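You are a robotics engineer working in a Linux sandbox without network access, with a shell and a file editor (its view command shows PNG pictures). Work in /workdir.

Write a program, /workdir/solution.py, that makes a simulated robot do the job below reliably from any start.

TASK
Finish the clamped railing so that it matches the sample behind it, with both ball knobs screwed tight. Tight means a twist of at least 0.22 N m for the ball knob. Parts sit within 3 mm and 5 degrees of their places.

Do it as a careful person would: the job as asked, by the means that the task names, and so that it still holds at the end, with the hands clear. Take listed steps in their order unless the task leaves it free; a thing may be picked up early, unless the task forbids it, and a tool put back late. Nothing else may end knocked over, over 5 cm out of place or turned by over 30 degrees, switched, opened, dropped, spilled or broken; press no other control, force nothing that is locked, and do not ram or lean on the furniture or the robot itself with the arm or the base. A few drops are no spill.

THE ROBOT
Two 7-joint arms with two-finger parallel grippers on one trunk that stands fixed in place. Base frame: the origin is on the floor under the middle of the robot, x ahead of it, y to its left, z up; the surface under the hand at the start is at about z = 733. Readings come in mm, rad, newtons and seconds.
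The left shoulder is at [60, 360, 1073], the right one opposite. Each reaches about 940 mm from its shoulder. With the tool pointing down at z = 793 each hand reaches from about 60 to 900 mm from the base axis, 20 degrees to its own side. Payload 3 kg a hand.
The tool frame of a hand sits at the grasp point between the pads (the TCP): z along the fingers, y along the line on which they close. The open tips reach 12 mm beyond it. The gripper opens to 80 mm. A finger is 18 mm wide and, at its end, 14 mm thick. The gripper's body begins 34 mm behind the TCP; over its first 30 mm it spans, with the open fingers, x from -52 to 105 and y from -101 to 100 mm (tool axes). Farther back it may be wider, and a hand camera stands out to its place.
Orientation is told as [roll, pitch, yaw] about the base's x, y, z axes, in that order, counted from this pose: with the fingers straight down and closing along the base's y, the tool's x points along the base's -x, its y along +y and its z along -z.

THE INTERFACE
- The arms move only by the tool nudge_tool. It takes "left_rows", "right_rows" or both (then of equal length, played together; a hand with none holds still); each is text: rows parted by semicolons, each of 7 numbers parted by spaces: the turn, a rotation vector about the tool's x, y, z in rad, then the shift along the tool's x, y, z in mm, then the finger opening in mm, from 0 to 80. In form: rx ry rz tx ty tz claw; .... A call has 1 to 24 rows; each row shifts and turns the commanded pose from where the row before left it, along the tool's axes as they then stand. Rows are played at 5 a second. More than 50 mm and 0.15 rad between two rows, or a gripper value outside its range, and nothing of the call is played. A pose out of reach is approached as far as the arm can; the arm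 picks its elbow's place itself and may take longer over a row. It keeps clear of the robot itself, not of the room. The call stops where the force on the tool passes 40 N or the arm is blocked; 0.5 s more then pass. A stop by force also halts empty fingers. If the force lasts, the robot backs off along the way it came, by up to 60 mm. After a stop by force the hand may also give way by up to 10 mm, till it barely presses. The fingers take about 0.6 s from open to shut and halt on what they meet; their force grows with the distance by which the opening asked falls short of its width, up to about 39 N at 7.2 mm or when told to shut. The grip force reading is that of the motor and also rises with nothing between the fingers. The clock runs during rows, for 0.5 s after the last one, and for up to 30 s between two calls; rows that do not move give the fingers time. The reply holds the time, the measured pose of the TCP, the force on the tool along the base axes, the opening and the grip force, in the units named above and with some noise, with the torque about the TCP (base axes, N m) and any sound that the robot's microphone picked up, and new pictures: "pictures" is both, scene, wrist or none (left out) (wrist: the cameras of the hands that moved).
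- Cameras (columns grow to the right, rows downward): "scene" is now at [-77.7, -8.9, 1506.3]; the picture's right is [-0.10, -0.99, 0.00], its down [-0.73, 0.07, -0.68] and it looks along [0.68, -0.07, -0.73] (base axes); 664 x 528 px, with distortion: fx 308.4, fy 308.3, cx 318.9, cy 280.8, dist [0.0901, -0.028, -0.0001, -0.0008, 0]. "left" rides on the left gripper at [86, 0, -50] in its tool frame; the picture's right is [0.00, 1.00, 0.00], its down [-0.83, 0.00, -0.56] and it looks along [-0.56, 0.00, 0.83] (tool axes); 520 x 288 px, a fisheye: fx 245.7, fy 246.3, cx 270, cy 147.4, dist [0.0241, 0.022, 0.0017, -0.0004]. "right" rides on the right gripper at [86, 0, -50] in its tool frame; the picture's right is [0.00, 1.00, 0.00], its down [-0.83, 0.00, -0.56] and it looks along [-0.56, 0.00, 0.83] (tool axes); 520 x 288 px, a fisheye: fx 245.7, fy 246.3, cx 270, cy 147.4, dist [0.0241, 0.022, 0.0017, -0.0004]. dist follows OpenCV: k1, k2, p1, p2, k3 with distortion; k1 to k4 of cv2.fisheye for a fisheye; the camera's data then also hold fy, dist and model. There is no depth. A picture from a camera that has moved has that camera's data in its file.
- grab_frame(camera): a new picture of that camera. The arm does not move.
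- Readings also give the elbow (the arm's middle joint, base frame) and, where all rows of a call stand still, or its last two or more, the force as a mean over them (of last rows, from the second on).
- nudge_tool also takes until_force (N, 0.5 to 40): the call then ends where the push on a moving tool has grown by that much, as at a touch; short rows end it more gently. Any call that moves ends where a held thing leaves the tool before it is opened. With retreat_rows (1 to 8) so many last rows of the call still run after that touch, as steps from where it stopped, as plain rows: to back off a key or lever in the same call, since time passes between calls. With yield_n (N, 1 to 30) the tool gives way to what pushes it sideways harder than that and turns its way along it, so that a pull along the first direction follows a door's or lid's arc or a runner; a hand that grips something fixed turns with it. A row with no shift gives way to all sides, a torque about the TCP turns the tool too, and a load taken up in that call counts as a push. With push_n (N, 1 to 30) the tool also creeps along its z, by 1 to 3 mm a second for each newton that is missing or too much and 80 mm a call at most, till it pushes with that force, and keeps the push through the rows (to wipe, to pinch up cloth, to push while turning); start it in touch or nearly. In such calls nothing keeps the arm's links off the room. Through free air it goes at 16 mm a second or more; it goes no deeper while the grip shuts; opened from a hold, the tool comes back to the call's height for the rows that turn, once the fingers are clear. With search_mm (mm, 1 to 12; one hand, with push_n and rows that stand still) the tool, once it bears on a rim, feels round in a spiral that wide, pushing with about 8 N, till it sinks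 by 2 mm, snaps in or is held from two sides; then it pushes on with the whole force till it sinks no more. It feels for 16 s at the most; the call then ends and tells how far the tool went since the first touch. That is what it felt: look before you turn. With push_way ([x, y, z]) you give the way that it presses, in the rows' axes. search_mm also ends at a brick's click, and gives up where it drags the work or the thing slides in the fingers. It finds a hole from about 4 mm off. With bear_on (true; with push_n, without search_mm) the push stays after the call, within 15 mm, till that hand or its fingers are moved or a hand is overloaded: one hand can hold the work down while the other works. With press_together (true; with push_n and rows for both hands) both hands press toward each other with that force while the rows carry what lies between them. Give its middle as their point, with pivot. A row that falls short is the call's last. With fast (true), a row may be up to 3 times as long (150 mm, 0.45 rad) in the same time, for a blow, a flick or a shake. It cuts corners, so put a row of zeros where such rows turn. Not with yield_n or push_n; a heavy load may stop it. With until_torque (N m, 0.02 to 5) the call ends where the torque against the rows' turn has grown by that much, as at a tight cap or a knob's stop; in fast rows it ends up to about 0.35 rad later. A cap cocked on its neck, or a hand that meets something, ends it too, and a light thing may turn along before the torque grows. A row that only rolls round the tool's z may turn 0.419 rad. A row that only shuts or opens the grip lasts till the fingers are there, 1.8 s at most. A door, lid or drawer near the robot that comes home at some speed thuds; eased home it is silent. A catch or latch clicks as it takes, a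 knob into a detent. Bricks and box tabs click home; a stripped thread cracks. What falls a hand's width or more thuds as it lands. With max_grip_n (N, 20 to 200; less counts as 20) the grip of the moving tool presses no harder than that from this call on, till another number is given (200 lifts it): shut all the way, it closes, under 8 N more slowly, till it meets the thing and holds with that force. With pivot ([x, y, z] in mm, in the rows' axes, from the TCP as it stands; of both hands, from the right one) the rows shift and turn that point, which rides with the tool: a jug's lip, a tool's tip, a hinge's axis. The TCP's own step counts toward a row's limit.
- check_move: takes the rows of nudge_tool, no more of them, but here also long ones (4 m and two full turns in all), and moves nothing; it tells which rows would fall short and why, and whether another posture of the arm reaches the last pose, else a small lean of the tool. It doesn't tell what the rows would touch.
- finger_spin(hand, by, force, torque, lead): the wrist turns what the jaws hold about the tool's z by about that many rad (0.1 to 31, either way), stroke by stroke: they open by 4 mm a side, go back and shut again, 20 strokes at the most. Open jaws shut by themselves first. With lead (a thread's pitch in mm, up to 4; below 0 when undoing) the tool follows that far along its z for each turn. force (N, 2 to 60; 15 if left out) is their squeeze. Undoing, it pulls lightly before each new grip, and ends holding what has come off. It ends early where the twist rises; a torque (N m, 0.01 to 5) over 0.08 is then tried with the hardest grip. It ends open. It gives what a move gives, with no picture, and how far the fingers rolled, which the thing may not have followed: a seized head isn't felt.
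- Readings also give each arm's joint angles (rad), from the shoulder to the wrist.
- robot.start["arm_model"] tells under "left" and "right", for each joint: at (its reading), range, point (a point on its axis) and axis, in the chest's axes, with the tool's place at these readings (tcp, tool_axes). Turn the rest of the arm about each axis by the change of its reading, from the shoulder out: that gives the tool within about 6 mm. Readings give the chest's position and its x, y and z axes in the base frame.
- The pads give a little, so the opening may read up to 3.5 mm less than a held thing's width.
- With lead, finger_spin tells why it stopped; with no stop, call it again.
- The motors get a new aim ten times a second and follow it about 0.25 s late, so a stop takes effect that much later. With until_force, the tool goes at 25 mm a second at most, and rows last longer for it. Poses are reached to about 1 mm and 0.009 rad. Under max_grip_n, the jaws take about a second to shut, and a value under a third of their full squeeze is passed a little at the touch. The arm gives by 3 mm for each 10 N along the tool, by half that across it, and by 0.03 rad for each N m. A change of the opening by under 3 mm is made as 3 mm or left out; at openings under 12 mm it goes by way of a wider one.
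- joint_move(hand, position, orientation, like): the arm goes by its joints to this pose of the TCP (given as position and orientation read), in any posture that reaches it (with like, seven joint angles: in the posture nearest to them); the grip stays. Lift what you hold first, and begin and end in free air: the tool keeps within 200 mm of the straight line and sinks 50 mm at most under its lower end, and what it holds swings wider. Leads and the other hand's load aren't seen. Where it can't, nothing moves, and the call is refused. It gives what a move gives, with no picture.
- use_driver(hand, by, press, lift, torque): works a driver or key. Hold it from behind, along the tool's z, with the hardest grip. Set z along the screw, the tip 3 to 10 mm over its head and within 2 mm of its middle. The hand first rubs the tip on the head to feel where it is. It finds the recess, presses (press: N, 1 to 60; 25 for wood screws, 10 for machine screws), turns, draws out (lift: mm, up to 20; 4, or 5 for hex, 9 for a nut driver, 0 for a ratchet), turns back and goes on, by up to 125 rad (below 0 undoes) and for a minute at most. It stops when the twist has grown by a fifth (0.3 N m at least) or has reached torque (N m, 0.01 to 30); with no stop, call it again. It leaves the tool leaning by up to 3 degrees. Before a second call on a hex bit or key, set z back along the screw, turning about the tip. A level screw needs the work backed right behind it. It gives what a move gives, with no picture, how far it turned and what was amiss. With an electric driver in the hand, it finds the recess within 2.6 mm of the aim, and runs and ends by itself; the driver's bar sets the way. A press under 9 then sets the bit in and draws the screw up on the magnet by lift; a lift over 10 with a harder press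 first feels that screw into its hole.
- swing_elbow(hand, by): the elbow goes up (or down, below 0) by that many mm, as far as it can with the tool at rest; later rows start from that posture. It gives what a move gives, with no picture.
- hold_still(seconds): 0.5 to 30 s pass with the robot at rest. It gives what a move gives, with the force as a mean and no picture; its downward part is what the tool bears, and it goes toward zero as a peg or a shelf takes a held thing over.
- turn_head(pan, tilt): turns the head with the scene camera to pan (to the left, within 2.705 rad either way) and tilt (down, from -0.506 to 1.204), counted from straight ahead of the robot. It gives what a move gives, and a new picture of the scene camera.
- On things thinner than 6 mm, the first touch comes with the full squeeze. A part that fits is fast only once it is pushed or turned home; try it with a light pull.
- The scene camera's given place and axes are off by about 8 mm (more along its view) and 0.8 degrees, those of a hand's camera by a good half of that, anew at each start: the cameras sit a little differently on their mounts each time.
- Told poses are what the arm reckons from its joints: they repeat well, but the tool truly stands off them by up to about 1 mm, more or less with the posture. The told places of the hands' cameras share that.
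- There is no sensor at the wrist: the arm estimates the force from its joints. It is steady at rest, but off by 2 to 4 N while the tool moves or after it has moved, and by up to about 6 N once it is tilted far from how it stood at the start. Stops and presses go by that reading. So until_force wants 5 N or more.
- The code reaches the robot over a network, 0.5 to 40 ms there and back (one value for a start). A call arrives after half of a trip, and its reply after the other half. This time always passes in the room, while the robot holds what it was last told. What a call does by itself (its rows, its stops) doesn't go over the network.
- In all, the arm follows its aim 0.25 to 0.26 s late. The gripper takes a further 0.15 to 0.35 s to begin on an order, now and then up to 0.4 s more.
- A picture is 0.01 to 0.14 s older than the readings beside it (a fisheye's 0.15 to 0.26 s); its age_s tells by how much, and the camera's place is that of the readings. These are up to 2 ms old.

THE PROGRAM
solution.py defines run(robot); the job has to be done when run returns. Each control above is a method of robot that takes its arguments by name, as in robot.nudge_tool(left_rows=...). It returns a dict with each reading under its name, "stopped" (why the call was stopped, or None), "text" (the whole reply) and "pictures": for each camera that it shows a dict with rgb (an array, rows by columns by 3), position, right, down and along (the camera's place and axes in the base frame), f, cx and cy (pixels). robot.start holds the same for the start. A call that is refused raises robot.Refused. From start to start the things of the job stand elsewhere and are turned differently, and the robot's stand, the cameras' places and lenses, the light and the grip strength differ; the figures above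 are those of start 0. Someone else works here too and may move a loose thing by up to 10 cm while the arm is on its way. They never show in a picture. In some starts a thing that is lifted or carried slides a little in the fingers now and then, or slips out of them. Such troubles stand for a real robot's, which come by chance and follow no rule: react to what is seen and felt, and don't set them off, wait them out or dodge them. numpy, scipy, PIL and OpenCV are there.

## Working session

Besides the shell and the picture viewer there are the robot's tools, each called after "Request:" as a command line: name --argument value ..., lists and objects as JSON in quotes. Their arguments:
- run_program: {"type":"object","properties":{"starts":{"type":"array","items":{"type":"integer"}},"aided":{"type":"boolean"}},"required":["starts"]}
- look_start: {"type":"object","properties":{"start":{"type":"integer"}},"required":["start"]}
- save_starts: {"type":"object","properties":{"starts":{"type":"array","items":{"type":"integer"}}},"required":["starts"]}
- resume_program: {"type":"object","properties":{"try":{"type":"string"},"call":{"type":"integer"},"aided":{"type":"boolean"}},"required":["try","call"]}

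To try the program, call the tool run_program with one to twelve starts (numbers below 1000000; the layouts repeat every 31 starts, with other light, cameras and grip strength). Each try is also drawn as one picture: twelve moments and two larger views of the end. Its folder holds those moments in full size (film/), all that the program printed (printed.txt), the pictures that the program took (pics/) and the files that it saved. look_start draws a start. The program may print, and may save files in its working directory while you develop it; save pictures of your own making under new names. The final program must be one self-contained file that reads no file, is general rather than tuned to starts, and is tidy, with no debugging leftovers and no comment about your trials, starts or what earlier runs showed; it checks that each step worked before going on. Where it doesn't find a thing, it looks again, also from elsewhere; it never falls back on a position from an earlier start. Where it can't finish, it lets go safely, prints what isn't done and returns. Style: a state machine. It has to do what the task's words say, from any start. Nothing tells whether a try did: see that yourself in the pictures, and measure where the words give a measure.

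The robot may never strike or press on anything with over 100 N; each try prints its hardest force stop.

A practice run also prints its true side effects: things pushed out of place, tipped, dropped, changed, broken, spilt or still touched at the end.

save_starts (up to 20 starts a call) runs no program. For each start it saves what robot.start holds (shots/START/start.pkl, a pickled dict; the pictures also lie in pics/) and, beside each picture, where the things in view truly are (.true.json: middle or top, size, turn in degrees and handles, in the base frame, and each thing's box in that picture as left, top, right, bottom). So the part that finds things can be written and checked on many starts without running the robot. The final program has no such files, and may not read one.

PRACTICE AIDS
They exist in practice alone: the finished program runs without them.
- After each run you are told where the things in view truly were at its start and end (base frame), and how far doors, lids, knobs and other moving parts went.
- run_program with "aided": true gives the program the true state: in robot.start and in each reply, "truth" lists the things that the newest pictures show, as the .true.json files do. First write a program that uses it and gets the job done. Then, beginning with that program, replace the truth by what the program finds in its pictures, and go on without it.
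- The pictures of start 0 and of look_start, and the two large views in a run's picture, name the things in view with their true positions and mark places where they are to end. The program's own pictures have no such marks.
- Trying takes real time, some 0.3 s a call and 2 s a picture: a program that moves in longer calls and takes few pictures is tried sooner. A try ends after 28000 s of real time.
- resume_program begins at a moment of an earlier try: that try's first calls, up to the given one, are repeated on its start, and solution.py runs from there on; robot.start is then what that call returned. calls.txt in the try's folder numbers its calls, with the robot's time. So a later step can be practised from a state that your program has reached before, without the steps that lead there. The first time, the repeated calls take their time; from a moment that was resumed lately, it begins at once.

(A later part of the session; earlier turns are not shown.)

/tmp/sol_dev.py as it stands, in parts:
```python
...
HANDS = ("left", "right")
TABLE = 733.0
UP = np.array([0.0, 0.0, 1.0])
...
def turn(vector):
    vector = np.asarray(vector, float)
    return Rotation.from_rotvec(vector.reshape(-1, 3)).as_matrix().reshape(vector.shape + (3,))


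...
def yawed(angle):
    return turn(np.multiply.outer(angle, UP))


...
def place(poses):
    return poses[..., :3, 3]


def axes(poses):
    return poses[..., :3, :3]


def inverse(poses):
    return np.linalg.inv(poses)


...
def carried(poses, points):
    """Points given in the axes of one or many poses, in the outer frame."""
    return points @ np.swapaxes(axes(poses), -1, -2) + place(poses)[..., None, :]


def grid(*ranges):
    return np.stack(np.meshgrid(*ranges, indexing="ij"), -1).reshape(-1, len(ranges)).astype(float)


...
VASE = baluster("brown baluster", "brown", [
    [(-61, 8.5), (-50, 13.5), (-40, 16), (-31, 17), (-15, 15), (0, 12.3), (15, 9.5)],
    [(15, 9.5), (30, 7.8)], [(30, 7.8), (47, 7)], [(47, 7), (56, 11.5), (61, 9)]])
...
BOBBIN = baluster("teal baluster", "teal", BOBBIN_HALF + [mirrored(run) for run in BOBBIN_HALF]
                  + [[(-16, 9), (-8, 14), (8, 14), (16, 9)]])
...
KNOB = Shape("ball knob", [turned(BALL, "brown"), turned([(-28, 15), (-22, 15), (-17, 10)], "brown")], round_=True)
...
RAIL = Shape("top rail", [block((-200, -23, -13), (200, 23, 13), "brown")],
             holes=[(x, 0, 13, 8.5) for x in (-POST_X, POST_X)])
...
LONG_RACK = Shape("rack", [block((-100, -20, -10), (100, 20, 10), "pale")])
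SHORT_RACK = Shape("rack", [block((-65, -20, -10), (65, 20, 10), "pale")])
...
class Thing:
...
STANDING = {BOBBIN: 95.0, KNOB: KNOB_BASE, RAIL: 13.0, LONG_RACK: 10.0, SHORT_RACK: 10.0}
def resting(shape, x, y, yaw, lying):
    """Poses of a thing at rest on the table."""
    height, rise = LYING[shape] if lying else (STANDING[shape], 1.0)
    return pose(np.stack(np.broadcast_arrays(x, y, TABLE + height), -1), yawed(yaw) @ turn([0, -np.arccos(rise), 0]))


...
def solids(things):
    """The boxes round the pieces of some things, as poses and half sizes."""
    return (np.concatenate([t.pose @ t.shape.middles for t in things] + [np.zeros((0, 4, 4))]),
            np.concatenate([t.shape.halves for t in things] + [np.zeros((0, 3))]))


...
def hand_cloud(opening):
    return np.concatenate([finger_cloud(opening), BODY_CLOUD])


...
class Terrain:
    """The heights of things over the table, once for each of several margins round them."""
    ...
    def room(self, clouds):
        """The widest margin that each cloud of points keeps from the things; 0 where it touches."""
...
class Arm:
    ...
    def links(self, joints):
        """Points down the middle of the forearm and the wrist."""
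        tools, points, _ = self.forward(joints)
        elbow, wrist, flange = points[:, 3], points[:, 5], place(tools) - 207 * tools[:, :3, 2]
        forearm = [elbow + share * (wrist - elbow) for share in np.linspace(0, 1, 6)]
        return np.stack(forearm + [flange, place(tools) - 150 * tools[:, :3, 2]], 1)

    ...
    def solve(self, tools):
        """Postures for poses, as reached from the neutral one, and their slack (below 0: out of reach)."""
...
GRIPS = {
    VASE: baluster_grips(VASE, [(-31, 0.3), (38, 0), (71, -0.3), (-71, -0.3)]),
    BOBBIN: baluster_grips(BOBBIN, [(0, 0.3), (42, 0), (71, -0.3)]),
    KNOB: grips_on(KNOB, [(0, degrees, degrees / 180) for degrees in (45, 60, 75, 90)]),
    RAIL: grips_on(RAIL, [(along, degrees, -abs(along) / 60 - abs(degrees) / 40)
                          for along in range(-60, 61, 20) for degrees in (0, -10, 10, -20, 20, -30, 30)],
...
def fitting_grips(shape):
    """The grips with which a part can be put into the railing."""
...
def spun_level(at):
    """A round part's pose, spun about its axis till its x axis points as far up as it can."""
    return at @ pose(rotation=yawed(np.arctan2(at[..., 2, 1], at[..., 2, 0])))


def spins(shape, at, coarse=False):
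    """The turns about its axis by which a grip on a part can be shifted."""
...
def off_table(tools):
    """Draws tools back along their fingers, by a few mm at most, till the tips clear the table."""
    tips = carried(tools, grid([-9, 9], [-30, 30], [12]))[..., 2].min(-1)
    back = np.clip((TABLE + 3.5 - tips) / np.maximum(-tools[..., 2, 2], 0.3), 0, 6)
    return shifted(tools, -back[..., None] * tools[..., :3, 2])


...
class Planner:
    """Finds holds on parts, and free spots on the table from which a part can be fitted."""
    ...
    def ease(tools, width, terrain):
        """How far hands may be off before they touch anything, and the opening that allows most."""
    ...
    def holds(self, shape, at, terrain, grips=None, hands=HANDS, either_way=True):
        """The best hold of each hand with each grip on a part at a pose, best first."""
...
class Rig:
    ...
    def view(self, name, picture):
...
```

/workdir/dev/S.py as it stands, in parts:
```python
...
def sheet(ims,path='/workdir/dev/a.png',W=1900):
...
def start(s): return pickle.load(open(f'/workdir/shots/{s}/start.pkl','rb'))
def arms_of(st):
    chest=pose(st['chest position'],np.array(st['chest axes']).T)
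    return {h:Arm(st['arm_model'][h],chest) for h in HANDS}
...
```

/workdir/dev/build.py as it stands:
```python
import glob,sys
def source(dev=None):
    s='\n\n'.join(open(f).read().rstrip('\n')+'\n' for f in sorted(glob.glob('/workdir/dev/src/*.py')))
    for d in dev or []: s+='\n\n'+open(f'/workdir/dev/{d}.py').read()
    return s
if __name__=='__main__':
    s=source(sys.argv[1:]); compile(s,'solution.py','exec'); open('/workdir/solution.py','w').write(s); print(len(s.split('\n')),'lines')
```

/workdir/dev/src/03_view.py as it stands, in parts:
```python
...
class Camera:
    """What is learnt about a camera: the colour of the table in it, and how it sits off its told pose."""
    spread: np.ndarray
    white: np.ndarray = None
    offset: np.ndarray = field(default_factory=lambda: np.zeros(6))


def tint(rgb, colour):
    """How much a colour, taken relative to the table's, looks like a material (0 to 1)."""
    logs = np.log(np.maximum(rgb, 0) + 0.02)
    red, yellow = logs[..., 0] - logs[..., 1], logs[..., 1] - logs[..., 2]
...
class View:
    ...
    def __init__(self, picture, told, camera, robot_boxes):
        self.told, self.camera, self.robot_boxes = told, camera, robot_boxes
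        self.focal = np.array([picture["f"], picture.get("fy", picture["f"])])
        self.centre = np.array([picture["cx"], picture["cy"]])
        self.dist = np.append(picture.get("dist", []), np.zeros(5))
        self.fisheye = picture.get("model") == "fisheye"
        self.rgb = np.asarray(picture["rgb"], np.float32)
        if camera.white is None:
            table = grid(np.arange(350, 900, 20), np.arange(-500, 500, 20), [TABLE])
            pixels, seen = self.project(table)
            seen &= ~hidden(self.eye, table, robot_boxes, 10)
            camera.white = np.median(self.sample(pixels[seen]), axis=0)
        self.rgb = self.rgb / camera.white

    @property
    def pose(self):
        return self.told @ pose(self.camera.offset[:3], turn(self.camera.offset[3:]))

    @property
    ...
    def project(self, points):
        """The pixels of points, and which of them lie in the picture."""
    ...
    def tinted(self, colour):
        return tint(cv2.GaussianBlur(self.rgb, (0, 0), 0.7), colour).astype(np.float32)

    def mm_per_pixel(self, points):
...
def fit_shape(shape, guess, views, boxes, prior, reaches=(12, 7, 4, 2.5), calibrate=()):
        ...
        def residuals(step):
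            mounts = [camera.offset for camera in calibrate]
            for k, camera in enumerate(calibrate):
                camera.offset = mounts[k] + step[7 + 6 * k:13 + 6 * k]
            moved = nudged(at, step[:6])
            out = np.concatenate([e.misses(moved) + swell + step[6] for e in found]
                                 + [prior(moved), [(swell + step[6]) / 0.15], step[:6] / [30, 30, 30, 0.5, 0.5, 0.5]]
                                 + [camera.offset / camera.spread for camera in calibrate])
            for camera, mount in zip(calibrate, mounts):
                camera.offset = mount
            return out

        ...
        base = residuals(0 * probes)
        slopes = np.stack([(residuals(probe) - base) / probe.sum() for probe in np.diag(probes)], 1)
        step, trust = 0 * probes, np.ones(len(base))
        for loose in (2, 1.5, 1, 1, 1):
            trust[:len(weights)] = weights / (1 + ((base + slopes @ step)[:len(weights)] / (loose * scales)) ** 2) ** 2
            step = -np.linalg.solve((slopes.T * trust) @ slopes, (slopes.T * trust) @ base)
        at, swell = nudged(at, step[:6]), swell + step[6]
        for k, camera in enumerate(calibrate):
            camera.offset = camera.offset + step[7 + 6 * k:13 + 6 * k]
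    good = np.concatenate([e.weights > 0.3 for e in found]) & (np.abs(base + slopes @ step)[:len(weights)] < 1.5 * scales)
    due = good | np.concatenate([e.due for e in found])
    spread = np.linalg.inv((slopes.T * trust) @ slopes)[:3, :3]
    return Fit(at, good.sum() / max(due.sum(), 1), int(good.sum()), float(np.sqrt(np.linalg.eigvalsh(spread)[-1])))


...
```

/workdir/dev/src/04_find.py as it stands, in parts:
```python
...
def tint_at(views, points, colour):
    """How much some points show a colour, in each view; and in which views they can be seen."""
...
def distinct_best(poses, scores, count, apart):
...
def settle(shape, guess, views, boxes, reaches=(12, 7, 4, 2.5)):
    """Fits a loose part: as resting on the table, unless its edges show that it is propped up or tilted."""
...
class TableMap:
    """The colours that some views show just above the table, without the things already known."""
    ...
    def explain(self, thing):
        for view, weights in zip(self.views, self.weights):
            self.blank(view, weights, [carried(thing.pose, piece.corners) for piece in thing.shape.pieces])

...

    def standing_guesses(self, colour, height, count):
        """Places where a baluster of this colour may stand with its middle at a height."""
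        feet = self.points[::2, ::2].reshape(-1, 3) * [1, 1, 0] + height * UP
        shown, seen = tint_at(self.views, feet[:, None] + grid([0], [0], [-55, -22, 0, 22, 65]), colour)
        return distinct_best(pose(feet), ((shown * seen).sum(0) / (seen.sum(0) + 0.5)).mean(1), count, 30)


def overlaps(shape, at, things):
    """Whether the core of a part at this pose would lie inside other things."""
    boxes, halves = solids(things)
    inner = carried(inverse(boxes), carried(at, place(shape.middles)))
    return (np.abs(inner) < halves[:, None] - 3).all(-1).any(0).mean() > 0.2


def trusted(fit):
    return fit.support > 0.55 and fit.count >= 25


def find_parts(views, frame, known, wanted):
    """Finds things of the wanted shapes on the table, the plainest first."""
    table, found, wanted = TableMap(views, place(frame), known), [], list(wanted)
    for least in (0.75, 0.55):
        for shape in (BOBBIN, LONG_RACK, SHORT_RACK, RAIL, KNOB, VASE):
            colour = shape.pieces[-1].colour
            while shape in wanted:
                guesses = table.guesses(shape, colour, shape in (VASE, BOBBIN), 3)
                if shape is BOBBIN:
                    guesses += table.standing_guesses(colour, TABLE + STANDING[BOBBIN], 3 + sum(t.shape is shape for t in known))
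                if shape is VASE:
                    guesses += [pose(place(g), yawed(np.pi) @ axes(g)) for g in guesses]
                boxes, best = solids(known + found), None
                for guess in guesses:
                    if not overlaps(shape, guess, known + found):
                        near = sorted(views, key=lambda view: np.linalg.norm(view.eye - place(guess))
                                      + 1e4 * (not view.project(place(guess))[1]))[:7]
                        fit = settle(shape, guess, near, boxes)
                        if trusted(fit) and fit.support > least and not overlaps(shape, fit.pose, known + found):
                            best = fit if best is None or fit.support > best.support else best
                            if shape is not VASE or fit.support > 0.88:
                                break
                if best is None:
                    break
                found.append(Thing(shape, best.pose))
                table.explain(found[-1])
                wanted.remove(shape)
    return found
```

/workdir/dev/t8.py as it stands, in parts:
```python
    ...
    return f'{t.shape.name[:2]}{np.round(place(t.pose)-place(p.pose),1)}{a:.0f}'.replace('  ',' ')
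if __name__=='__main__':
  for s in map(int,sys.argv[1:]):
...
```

View /workdir/start0/pics/000_scene.png

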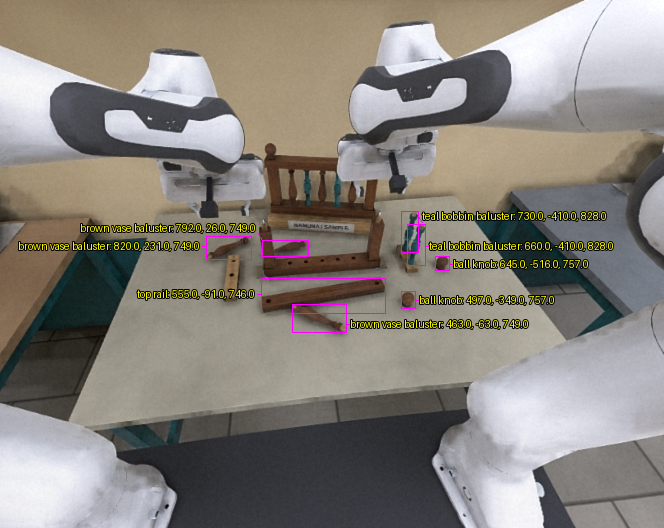

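View /workdir/dev/m0.png

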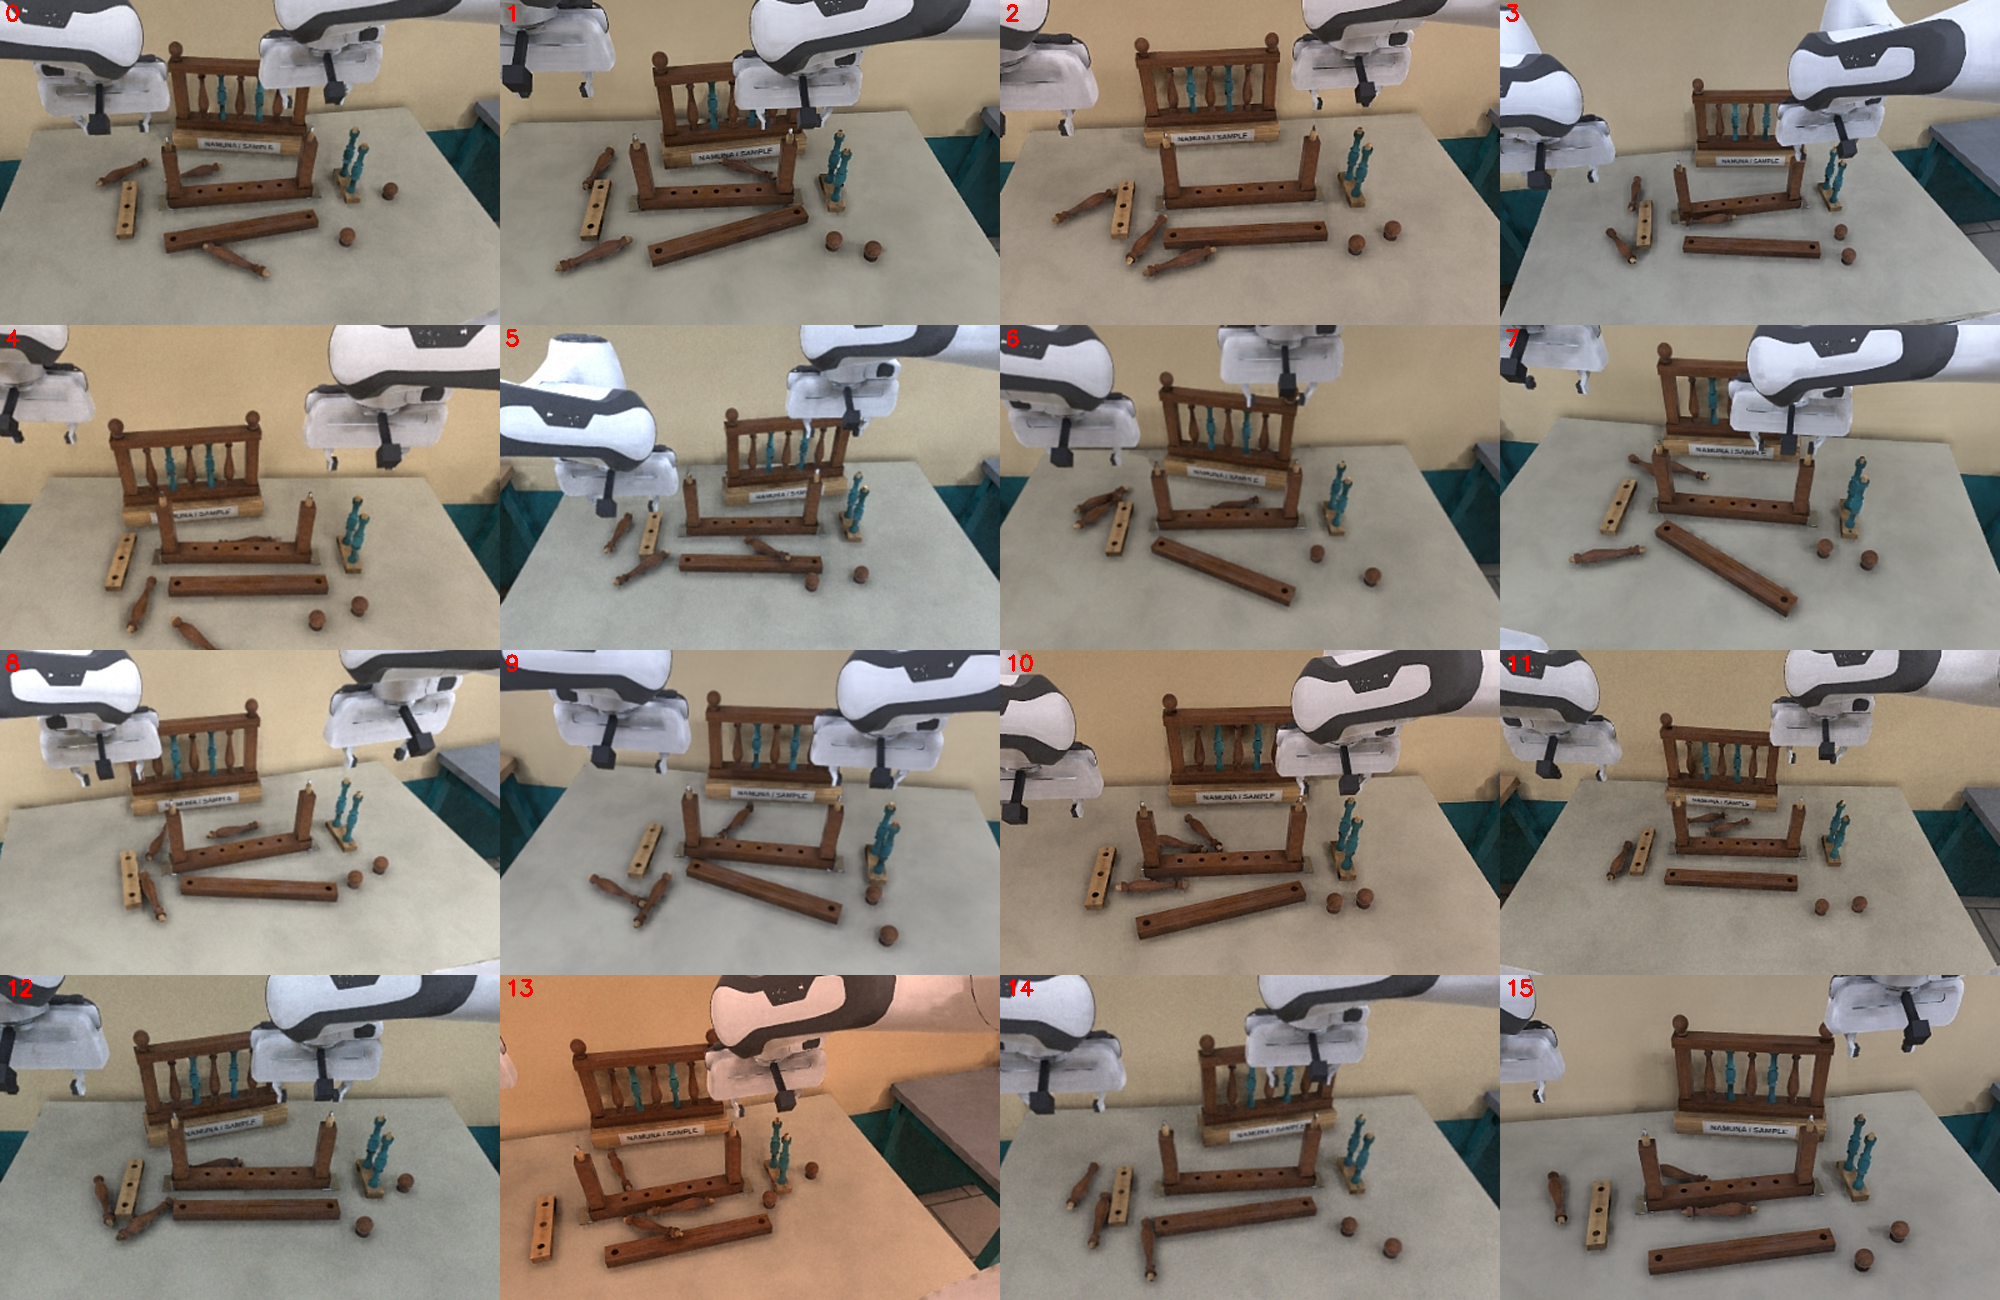

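View /workdir/dev/m1.png

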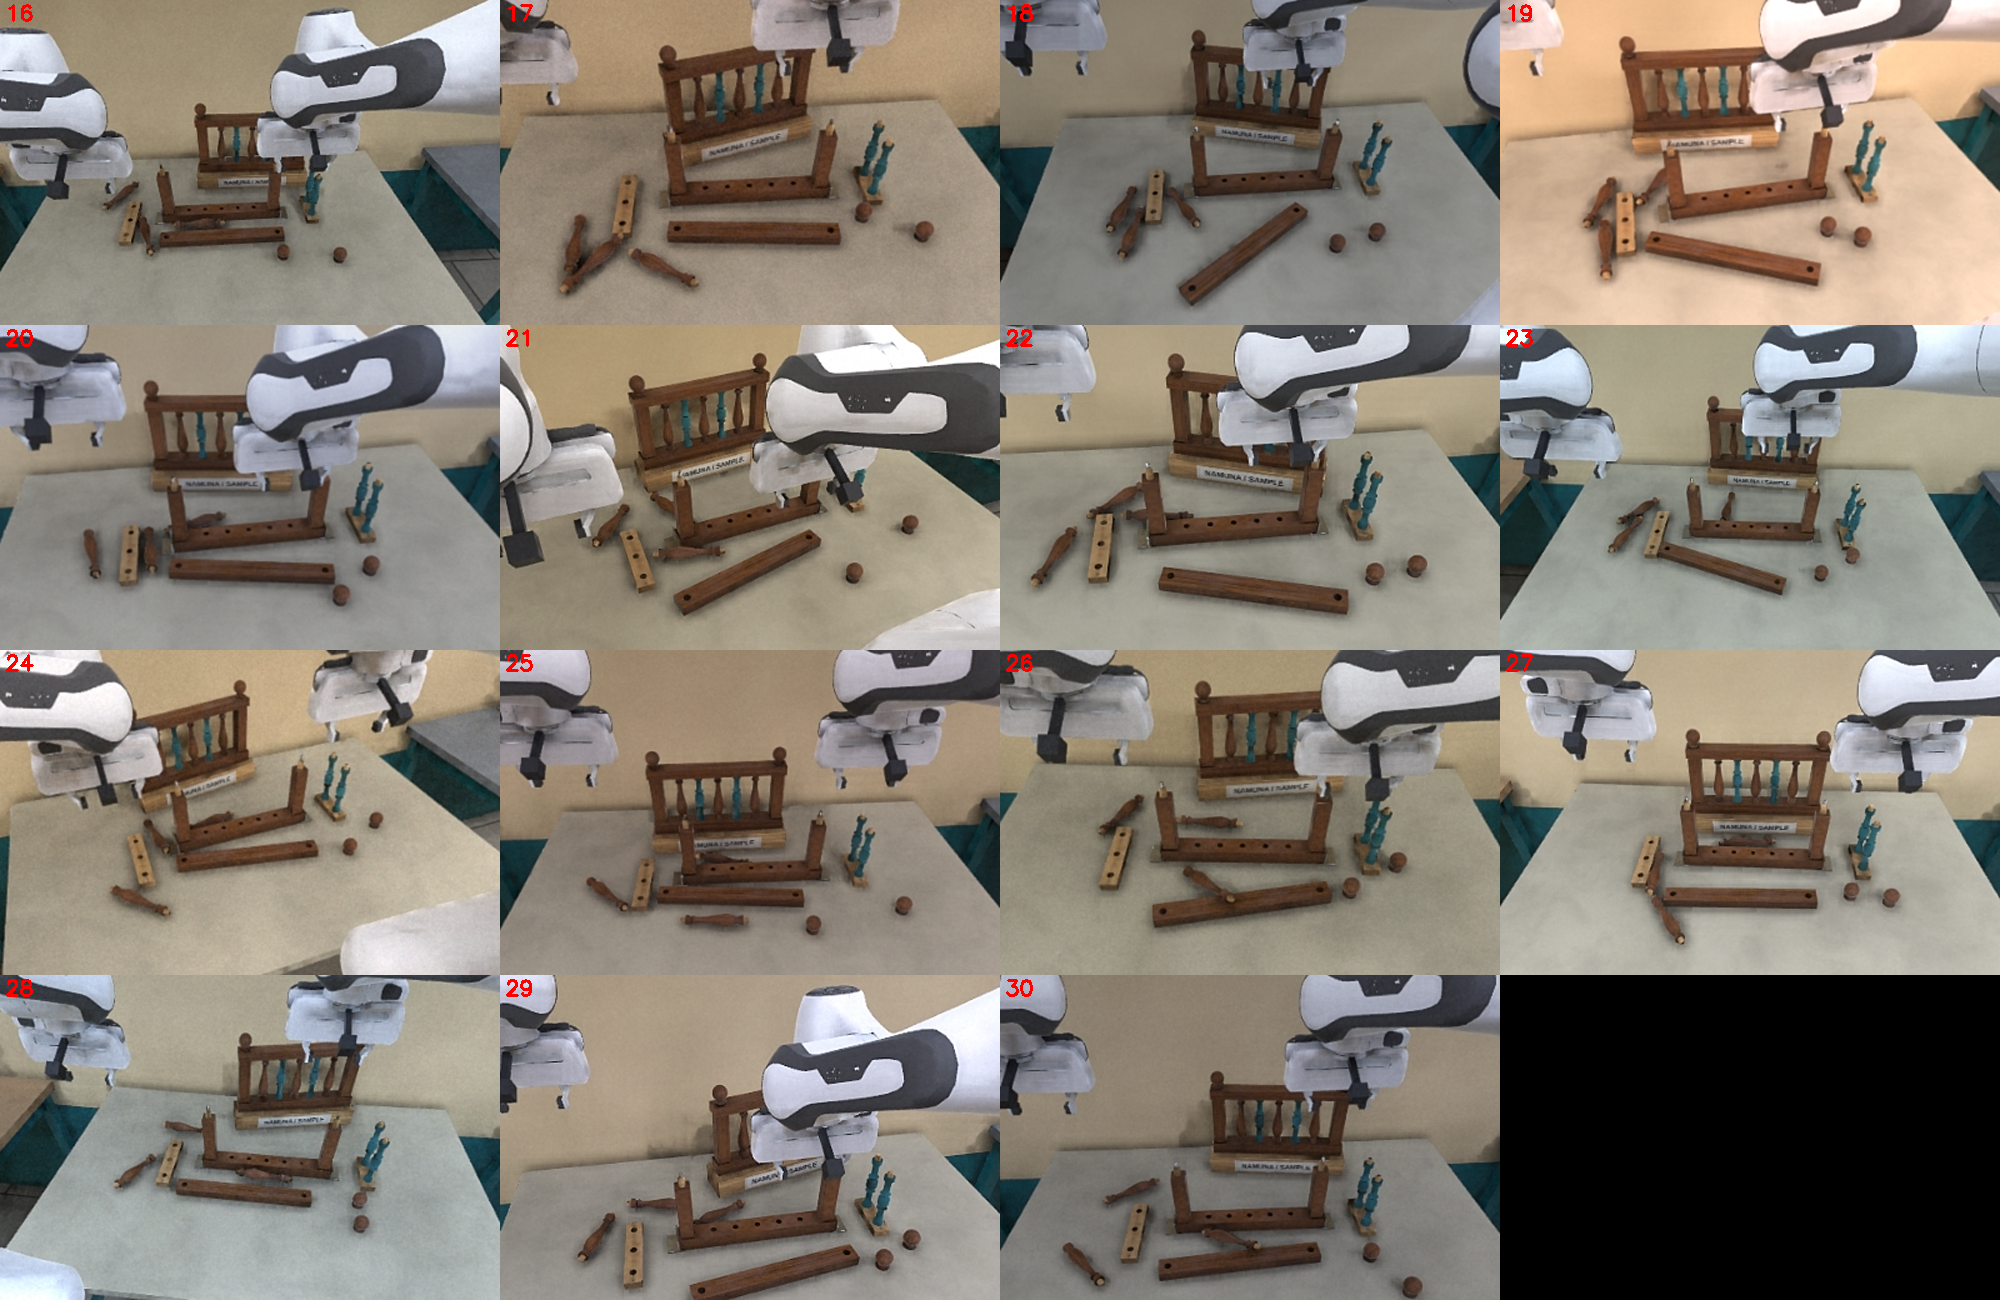

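```bash
cd /workdir/dev && python3 - <<'E'
import re
p='src/03_view.py'; s=open(p).read()
s=s.replace('''        self.rgb = self.rgb / camera.white

''','''        self.rgb, self.tints = self.rgb / camera.white, {}

''')
s=s.replace('''        return tint(cv2.GaussianBlur(self.rgb, (0, 0), 0.7), colour).astype(np.float32)
''','''        if colour not in self.tints:
            self.tints[colour] = tint(cv2.GaussianBlur(self.rgb, (0, 0), 0.7), colour).astype(np.float32)
        return self.tints[colour]
''')
s=s.replace('''    offset: np.ndarray = field(default_factory=lambda: np.zeros(6))
''','''    offset: np.ndarray = field(default_factory=lambda: np.zeros(6))
    mount: np.ndarray = field(default_factory=pose)

    def adjust(self, offset):
        self.offset, self.mount = offset, pose(offset[:3], turn(offset[3:]))
''')
s=s.replace('''        return self.told @ pose(self.camera.offset[:3], turn(self.camera.offset[3:]))
''','''        return self.told @ self.camera.mount
''')
s=s.replace('''                camera.offset = mounts[k] + step[7 + 6 * k:13 + 6 * k]
''','''                camera.adjust(mounts[k] + step[7 + 6 * k:13 + 6 * k])
''')
s=s.replace('''                camera.offset = mount
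''','''                camera.adjust(mount)
''')
s=s.replace('''            camera.offset = camera.offset + step[7 + 6 * k:13 + 6 * k]
''','''            camera.adjust(camera.offset + step[7 + 6 * k:13 + 6 * k])
''')
open(p,'w').write(s)

p='src/04_find.py'; s=open(p).read()
a=s.index('    def standing_guesses'); b=s.index('def overlaps')
s=s[:a]+'''    def standing_guesses(self, colour, height, count, known):
        """Places where a baluster of this colour may stand with its middle at a height."""
        feet = self.points[::2, ::2] * [1, 1, 0] + height * UP
        shown, seen = tint_at(self.views, feet[:, :, None] + grid([0], [0], [-55, -22, 0, 22, 65]), colour)
        score = ((shown * seen).sum(0) / (seen.sum(0) + 0.5)).mean(-1)
        score -= 1.5 * cv2.GaussianBlur(score, (0, 0), 6)
        boxes, halves = solids(known)
        taken = (np.abs(carried(inverse(boxes), feet.reshape(-1, 3))) < halves[:, None] + 15).all(-1).any(0)
        return distinct_best(pose(feet.reshape(-1, 3)), np.where(taken, -1, score.ravel()), count, 30)


'''+s[b:]
a=s.index('def find_parts')
s=s[:a]+'''def guesses_for(shape, table, known):
    """Poses at which to try a shape, in each way in which it can rest."""
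    colour = shape.pieces[-1].colour
    guesses = table.guesses(shape, colour, shape in (VASE, BOBBIN), 3)
    if shape is BOBBIN:
        return table.standing_guesses(colour, TABLE + STANDING[BOBBIN], 3, known) + guesses
    if shape is VASE:
        return guesses + [pose(place(g), yawed(np.pi) @ axes(g)) for g in guesses]
    if shape is KNOB:
        return guesses + [resting(KNOB, *place(g)[:2], yaw, True) for g in guesses[:2] for yaw in np.arange(6) * np.pi / 3]
    return guesses


def nearest_views(views, position, count=7):
    return sorted(views, key=lambda view: np.linalg.norm(view.eye - position) + 1e4 * (not view.project(position)[1]))[:count]


def find_parts(views, frame, known, wanted):
    """Finds things of the wanted shapes on the table, the plainest first."""
    table, found, wanted = TableMap(views, place(frame), known), [], list(wanted)
    for least, shape in itertools.product((0.75, 0.55), (BOBBIN, LONG_RACK, SHORT_RACK, RAIL, KNOB, VASE)):
        while shape in wanted:
            boxes, fits = solids(known + found), []
            for guess in guesses_for(shape, table, known + found):
                fit = settle(shape, guess, nearest_views(views, place(guess)), boxes)
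                if trusted(fit) and fit.support > least and not overlaps(shape, fit.pose, known + found):
                    fits.append(fit)
                    if shape is not VASE or fit.support > 0.85:
                        break
            if not fits:
                break
            found.append(Thing(shape, max(fits, key=lambda fit: fit.support).pose))
            table.explain(found[-1])
            wanted.remove(shape)
    return found
'''
open(p,'w').write(s)
E
(python3 t8.py 0 21 3 5 8 11 > /tmp/a1.txt 2>&1 &  sleep 1; python3 t8.py 13 16 24 25 28 > /tmp/a2.txt 2>&1; wait); cat /tmp/a1.txt /tmp/a2.txt
```

```text
0 [10.3   2.41 -0.14] [ 0.87  0.58 -0.28] 0.9 S [249. -30.  59.] b_t_b_t_b_ 10 [0.3 1.5 1.1 8.7]
    te[ 1.3 0.2 -0.5]0 te[ 1.4 0.1 -0.4]0 rack[-20. 311. -26.] rack[   6. -310.  -27.] br[ 0.4 0.6 -0.6]0 br[ 0.6 1.3 -0.6]0 br[ 0.4 0.6 -1. ]1 to[ 0.6 0.8 -0.4]0 ba[ 1.6 0.2 -0.9]0 ba[ 1.  0.3 -1.2]0
21 [12.7  -2.26  0.1 ] [0.07 0.89 0.61] 0.87 S [306.  15.  59.] b_t_b_t_b_ 10 [0.2 1.  1.  9.8]
    te[0.4 0.8 0.2]0 te[0.3 1. 0.3]0 rack[-20. 310. -25.] rack[   5. -309.  -26.] to[0.7 1. 0.9]0 ba[ 0.7 1. -0.4]0 br[-0.5 -0.2 0.3]0 br[0.3 0.9 0.3]164 br[-1.9 0.  0.2]1 ba[1. 0.2 0.1]0
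3 [-10.39  -0.6   -0.16] [-0.44 -0.41 -0.81] 0.77 S [278. -87.  58.] b_t_b_t_b_ 10 [ 0.3  1.3  1.3 15.5]
    te[ 0. -0.3 -0.4]0 rack[-21. 310. -27.] rack[   5. -310.  -27.] br[-0.4 -1. -1. ]1 br[-0.6 -0.5 -1.6]2 te[-0.4 -0.2 -0.6]0 to[-0.5 -0. -0.5]0 ba[-0.2 0.2 -0.3]0 ba[-0.1 -0.9 -0.5]0 br[-0.5 -0.7 -1. ]1
5 [  4.59 -14.17  -0.2 ] [ 0.23  0.11 -0.37] 0.85 S [ 201. -120.   59.] b_t_b_t_b_ 10 [ 0.2  1.3  1.3 13.4]
    te[ 0.5 -0.6 -0.5]0 rack[-20. 310. -26.] rack[   6. -310.  -27.] br[-0.3 0.1 -0.7]0 br[-0. -0.1 -0.9]0 te[ 0.3 0.2 -0.5]0 to[ 0.6 -0. -0.6]0 ba[ 0.3 -0.3 -1.1]0 ba[ 0.5 0.4 -0.7]0 br[-0.3 -0.4 -1.2]20
8 [-4.62 -3.51  0.03] [ 0.03 -0.18 -0.17] 0.87 S [304.  70.  59.] b_t_b_t_b_ 10 [ 0.3  1.5  1.3 12.6]
    te[-0.3 -0.7 0.2]0 te[-0.4 -0.2 -0.1]0 br[-0.4 -0.5 -0.2]0 br[-0.6 0.6 -0.2]1 br[-0.6 0. -0.5]171 rack[-20. 310. -26.] rack[   5. -310.  -26.] to[-0.4 -0.2 -0.2]0 ba[-0.7 -0.3 -0.4]0 ba[-0.1 -0.2 0. ]0
11 [12.51 12.15 -0.06] [0.03 0.07 0.02] 0.88 S [277.  65.  59.] b_t_b_t_b_ 10 [0.3 1.1 1.3 8.3]
    te[ 0.1 -0.3 0.1]0 te[0.1 0.3 0.1]0 rack[-20. 311. -26.] rack[   5. -310.  -26.] br[-0.2 1.5 -0.3]1 br[ 0.4 0.5 -0.1]0 br[-0.  0.2 -0.1]1 to[-0.3 0.1 0.2]0 ba[-0.2 0.7 -0.7]0 ba[-0.1 0.8 0. ]0
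13 [-3.87 13.18  0.2 ] [-0.23  0.14  0.18] 0.71 S [310. -23.  59.] b_t_b_t_b_ 10 [ 0.2  1.4  1.1 15.1]
    br[ 0.3 0.3 -0.9]1 te[-0.4 0.8 -0.1]0 te[-0.1 -0.5 0.2]0 rack[-20. 310. -25.] rack[   4. -310.  -25.] to[-0.2 -0.3 0.3]0 ba[-0.3 -0.5 0.1]0 ba[-0.2 0.5 0.2]0 br[-0.2 0.3 -0.1]150 br[-0.5 0.7 -0.4]0
16 [ 1.52 -2.67  0.16] [ 0.54  0.03 -0.78] 0.86 S [ 205. -123.   59.] b_t_b_t_b_ 10 [ 0.3  1.3  1.1 14.1]
    te[ 0.7 -0. -0.8]0 te[ 0.7 0.6 -0.6]0 rack[-20. 311. -26.] rack[   6. -310.  -27.] br[ 0.4 0.7 -1.1]0 br[-0.1 0.8 -0.9]1 to[ 0.5 -0.7 -0.7]0 ba[ 0.2 -0.5 -1.1]0 ba[ 0.6 -0.1 -0.6]0 br[-0.2 0.9 -1. ]0
24 [ 22.95 -13.82   0.27] [ 1.03 -0.36 -1.2 ] 0.86 S [279.  61.  57.] b_t_b_t_b_ 10 [ 0.3  1.4  1.2 13.8]
    te[ 1.5 0.4 -1.1]0 te[ 1.5 -0.3 -1.3]0 rack[-20. 310. -26.] rack[   7. -311.  -27.] br[ 0.8 0.1 -1.8]0 br[ 0.7 -1.3 -2. ]1 to[ 0.7 0.1 -1.3]0 ba[ 1.9 -1.2 -1.2]0 ba[ 0.8 -1.8 -1.6]0 br[ 0.5 0.5 -1.5]2
25 [-13.5    4.73  -0.11] [ 0.4   0.3  -0.07] 0.82 S [178.  89.  60.] b_t_b_t_b_ 10 [ 0.3  1.4  1.3 15.3]
    te[ 0.3 -0.4 0.2]0 te[ 0.5 -0.  0.1]0 rack[-19. 310. -26.] rack[   6. -310.  -26.] br[-0.6 -0.9 0.2]5 br[ 0.4 0.3 -0.1]0 to[ 0.3 0.6 -0.1]0 ba[ 0.7 -0.4 -0.1]0 ba[ 0.4 0. -0.3]0 br[ 0. -0.4 -0.6]1
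28 [18.88 10.78  0.21] [0.03 0.01 0.41] 0.83 S [269. -75.  60.] b_t_b_t_b_ 10 [0.3 1.4 1.3 9.3]
    te[0.1 0.2 0.2]0 te[0.1 0.2 0.2]0 rack[-20. 310. -25.] rack[   5. -310.  -26.] to[ 0.1 -0.2 0.1]0 br[ 0.5 0.2 -0. ]1 br[0.4 0.2 0.3]1 br[0.5 0.4 0.1]175 ba[-0.2 -0.4 -0.2]0 ba[ 0.1 0.1 -0.2]0
```

```bash
cd /workdir/dev && cat >> S.py <<'E'
def found(s):
    return [Thing(getattr(sol_dev,n),p) for n,p in pickle.load(open(f'/tmp/found{s}.pkl','rb'))]
def gs(h): return f"{h.hand[0]}({h.grip.along},{np.degrees(h.grip.pitch):.0f})e{h.ease:.0f}s{h.score:.1f}"
E
cat > t12.py <<'E'
from S import *
for s in map(int,sys.argv[1:]):
    th=found(s); F=th[0].pose; P=Planner(arms_of(start(s))); t0=time.time()
    print(s,place(F)[:2].round(),'sample',(place(th[1].pose)-place(F))[:2].round())
    for p in th:
        if p.shape is VASE:
            T=Terrain([q for q in th if q is not p]); f=P.holds(p.shape,p.pose,T)
            d=[h for h in f if h.grip in fitting_grips(VASE)]
            print('    ',(place(p.pose)-place(F)).round(),p.pose[:3,2].round(2),[gs(h) for h in f[:2]],'direct',[gs(h) for h in d[:2]])
E
python3 t12.py 0 21 3 5 8 11 13 16 24 25 28
```

```text
0 [691. -99.] sample [248. -30.]
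     [130. 331. -20.] [ 0.58 -0.81 -0.04] ['l(-71,0)e12s2.1', 'l(-71,15)e12s1.9'] direct []
     [102. 127. -20.] [-0.24  0.97 -0.04] ['r(-71,0)e2s-0.3', 'r(-71,0)e2s-0.4'] direct []
     [-227.   37.  -21.] [-0.55 -0.83 -0.04] ['r(38,0)e12s2.4', 'l(38,0)e12s2.4'] direct ['l(71,45)e12s2.3', 'l(71,30)e12s1.7']
21 [ 690. -399.] sample [306.  14.]
     [123. 341. -20.] [ 0.77 -0.63 -0.04] ['l(-71,-15)e12s2.0', 'r(-71,0)e12s1.9'] direct []
     [-52. 185. -20.] [-0.28 -0.96 -0.04] ['r(71,0)e7s1.4', 'r(-71,-15)e7s1.3'] direct []
     [127. 177. -20.] [-0.9  -0.43 -0.04] [] direct []
3 [ 740. -150.] sample [279. -86.]
     [-105.  376.  -20.] [ 0.86  0.51 -0.04] ['l(38,0)e12s2.4', 'l(38,15)e12s2.3'] direct ['l(71,30)e4s0.7']
     [131. 349. -21.] [-1.    0.08 -0.04] ['l(-31,30)e12s2.1', 'l(38,15)e1s-0.2'] direct []
     [-45. 108. -20.] [ 0.04  1.   -0.04] [] direct []
5 [790. -50.] sample [ 201. -120.]
     [-17. 409. -20.] [-0.98  0.2  -0.04] ['l(-31,0)e12s2.8', 'l(38,0)e12s2.5'] direct []
     [-166.  311.  -21.] [-0.65  0.76 -0.04] ['l(38,0)e12s2.4', 'l(38,-15)e12s2.3'] direct []
     [-109.  -40.  -10.] [-0.68 -0.71  0.19] ['r(-31,0)e7s2.2', 'l(-31,0)e7s2.0'] direct ['l(71,30)e1s-0.8']
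8 [ 740. -250.] sample [304.  70.]
     [103.  -5. -20.] [ 0.14 -0.99 -0.04] ['r(-31,0)e12s2.0', 'r(-31,0)e12s2.0'] direct []
     [108. 219. -20.] [ 0.88 -0.47 -0.04] [] direct []
     [-100.  262.  -20.] [-0.98 -0.17 -0.04] ['r(38,0)e12s2.4', 'l(38,0)e12s2.4'] direct ['l(71,45)e12s2.2', 'l(71,30)e12s1.6']
11 [690.   0.] sample [277.  65.]
     [-66. 372. -20.] [ 0.99 -0.1  -0.04] ['l(-71,0)e12s2.2', 'l(-71,-15)e12s2.0'] direct []
     [145. 125. -20.] [-0.21  0.98 -0.04] ['l(71,45)e4s1.2', 'l(71,30)e4s0.6'] direct ['l(71,45)e4s1.2', 'l(71,30)e4s0.6']
     [107.  34. -20.] [ 0.46 -0.89 -0.04] ['l(-31,0)e1s0.1'] direct []
13 [690. -50.] sample [310. -23.]
     [140. 121. -21.] [-0.97 -0.23 -0.04] ['r(38,15)e2s-0.2'] direct []
     [-104.   55.   -9.] [-0.66 -0.73  0.19] ['r(-31,0)e4s1.5', 'l(-31,0)e4s1.4'] direct ['r(71,30)e1s-0.7', 'l(71,30)e1s-0.8']
     [-45. -25. -21.] [ 0.06  1.   -0.04] [] direct []
16 [791.   0.] sample [ 204. -123.]
     [125. 369. -20.] [-0.82  0.57 -0.04] ['l(71,15)e12s1.9', 'l(38,15)e12s1.9'] direct []
     [-92. 248. -20.] [-0.95 -0.31 -0.04] ['l(38,0)e4s1.3', 'l(38,-15)e4s1.2'] direct ['r(71,45)e2s0.6', 'r(71,30)e2s0.0']
     [-51.  80. -20.] [ 0.05  1.   -0.04] [] direct []
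24 [ 741. -350.] sample [278.  61.]
     [ 65.  85. -21.] [-0.09  1.   -0.04] ['r(38,-15)e7s1.3', 'r(-31,0)e4s1.2'] direct []
     [-170.  340.  -21.] [-0.72 -0.7  -0.04] ['r(38,0)e12s2.5', 'l(38,0)e12s2.3'] direct ['l(71,45)e12s2.3', 'l(71,30)e12s1.7']
     [ 59. 249. -20.] [ 0.99  0.17 -0.04] [] direct []
25 [ 790. -100.] sample [177.  89.]
     [-63. 405. -20.] [-0.69 -0.73 -0.04] ['l(-31,0)e12s2.7', 'l(-31,0)e12s2.6'] direct []
     [-177.  111.  -20.] [ 0.1   0.99 -0.04] ['r(-31,0)e12s2.7', 'l(-31,0)e12s2.7'] direct ['l(71,30)e4s0.6']
     [ 65.  77. -20.] [-0.22 -0.97 -0.04] [] direct []
28 [690.   0.] sample [269. -75.]
     [-75. 404. -20.] [ 0.89 -0.45 -0.04] ['l(-31,0)e12s2.7', 'l(-31,15)e12s2.6'] direct ['l(71,30)e4s0.7']
     [149. 292. -20.] [-0.08 -1.   -0.04] ['l(-31,0)e12s2.5', 'l(-31,0)e12s2.5'] direct []
     [-50.   4. -20.] [-0.03 -1.   -0.04] ['r(38,0)e1s-0.4', 'l(38,0)e1s-0.4'] direct []
```

```bash
cd /workdir/dev && cat > t13.py <<'E'
from S import *
def draw(th,hands=(),sc=0.9):
    F=place(th[0].pose); im=np.full((int(620*sc),int(700*sc),3),255,np.uint8)
    def px(p): return np.stack([(F[1]+480-p[...,1])*sc,(F[0]+390-p[...,0])*sc],-1).astype(np.int32)
    for t in th:
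        for pc in t.shape.pieces:
            c=carried(t.pose,pc.corners); col=(0,0,200) if c[:,2].max()>850 else (90,90,90)
            cv2.polylines(im,[cv2.convexHull(px(c))],True,col,1)
    for tool,op in hands:
        for p in px(carried(tool,hand_cloud(op))): cv2.circle(im,tuple(p),1,(0,160,0),-1)
    return im
if __name__=='__main__':
  ims=[]
  for s in map(int,sys.argv[1:]):
    th=found(s); F=th[0].pose; P=Planner(arms_of(start(s))); t0=time.time()
    im=draw(th); cv2.putText(im,f'{s} {place(F)[:2].round()}',(10,20),0,.6,(0,0,0)); ims.append(im)
    for p in th:
        if p.shape is VASE:
            T=Terrain([q for q in th if q is not p]); f=P.holds(p.shape,p.pose,T)
            if f and f[0].ease>2: continue
            poses=spun_level(p.pose)@spins(VASE,p.pose); G=GRIPS[VASE]
            tools=off_table(np.array([poses@g.tool for g in G])); e=np.array([P.ease(t,g.width,T)[0] for t,g in zip(tools,G)]).ravel(); tools=tools.reshape(-1,4,4)
            k=np.flatnonzero(e>0); line=f'{s} {(place(p.pose)-place(F)).round()} free {len(k)}'
            for h in HANDS:
                if len(k):
                    q,sl=P.arms[h].solve(tools[k]); r=T.room(P.arms[h].links(q)); line+=f' {h}: reach {(sl>.04).sum()} linkroom {sorted(set(r[sl>.04]))}'
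            print(line)
  sheet(ims)
E
python3 t13.py 0 21 8 11 13 16 24 25 3
```

```text
21 [127. 177. -20.] free 41 left: reach 0 linkroom [] right: reach 23 linkroom [np.float64(0.0), np.float64(2.5), np.float64(4.0), np.float64(7.0), np.float64(12.0), np.float64(20.0), np.float64(35.0)]
8 [108. 219. -20.] free 37 left: reach 0 linkroom [] right: reach 0 linkroom []
11 [107.  34. -20.] free 25 left: reach 4 linkroom [np.float64(20.0), np.float64(35.0), np.float64(70.0)] right: reach 0 linkroom []
13 [-45. -25. -21.] free 0
16 [-51.  80. -20.] free 0
24 [ 59. 249. -20.] free 23 left: reach 0 linkroom [] right: reach 3 linkroom [np.float64(12.0), np.float64(20.0), np.float64(35.0)]
25 [ 65.  77. -20.] free 0
3 [-45. 108. -20.] free 0
```

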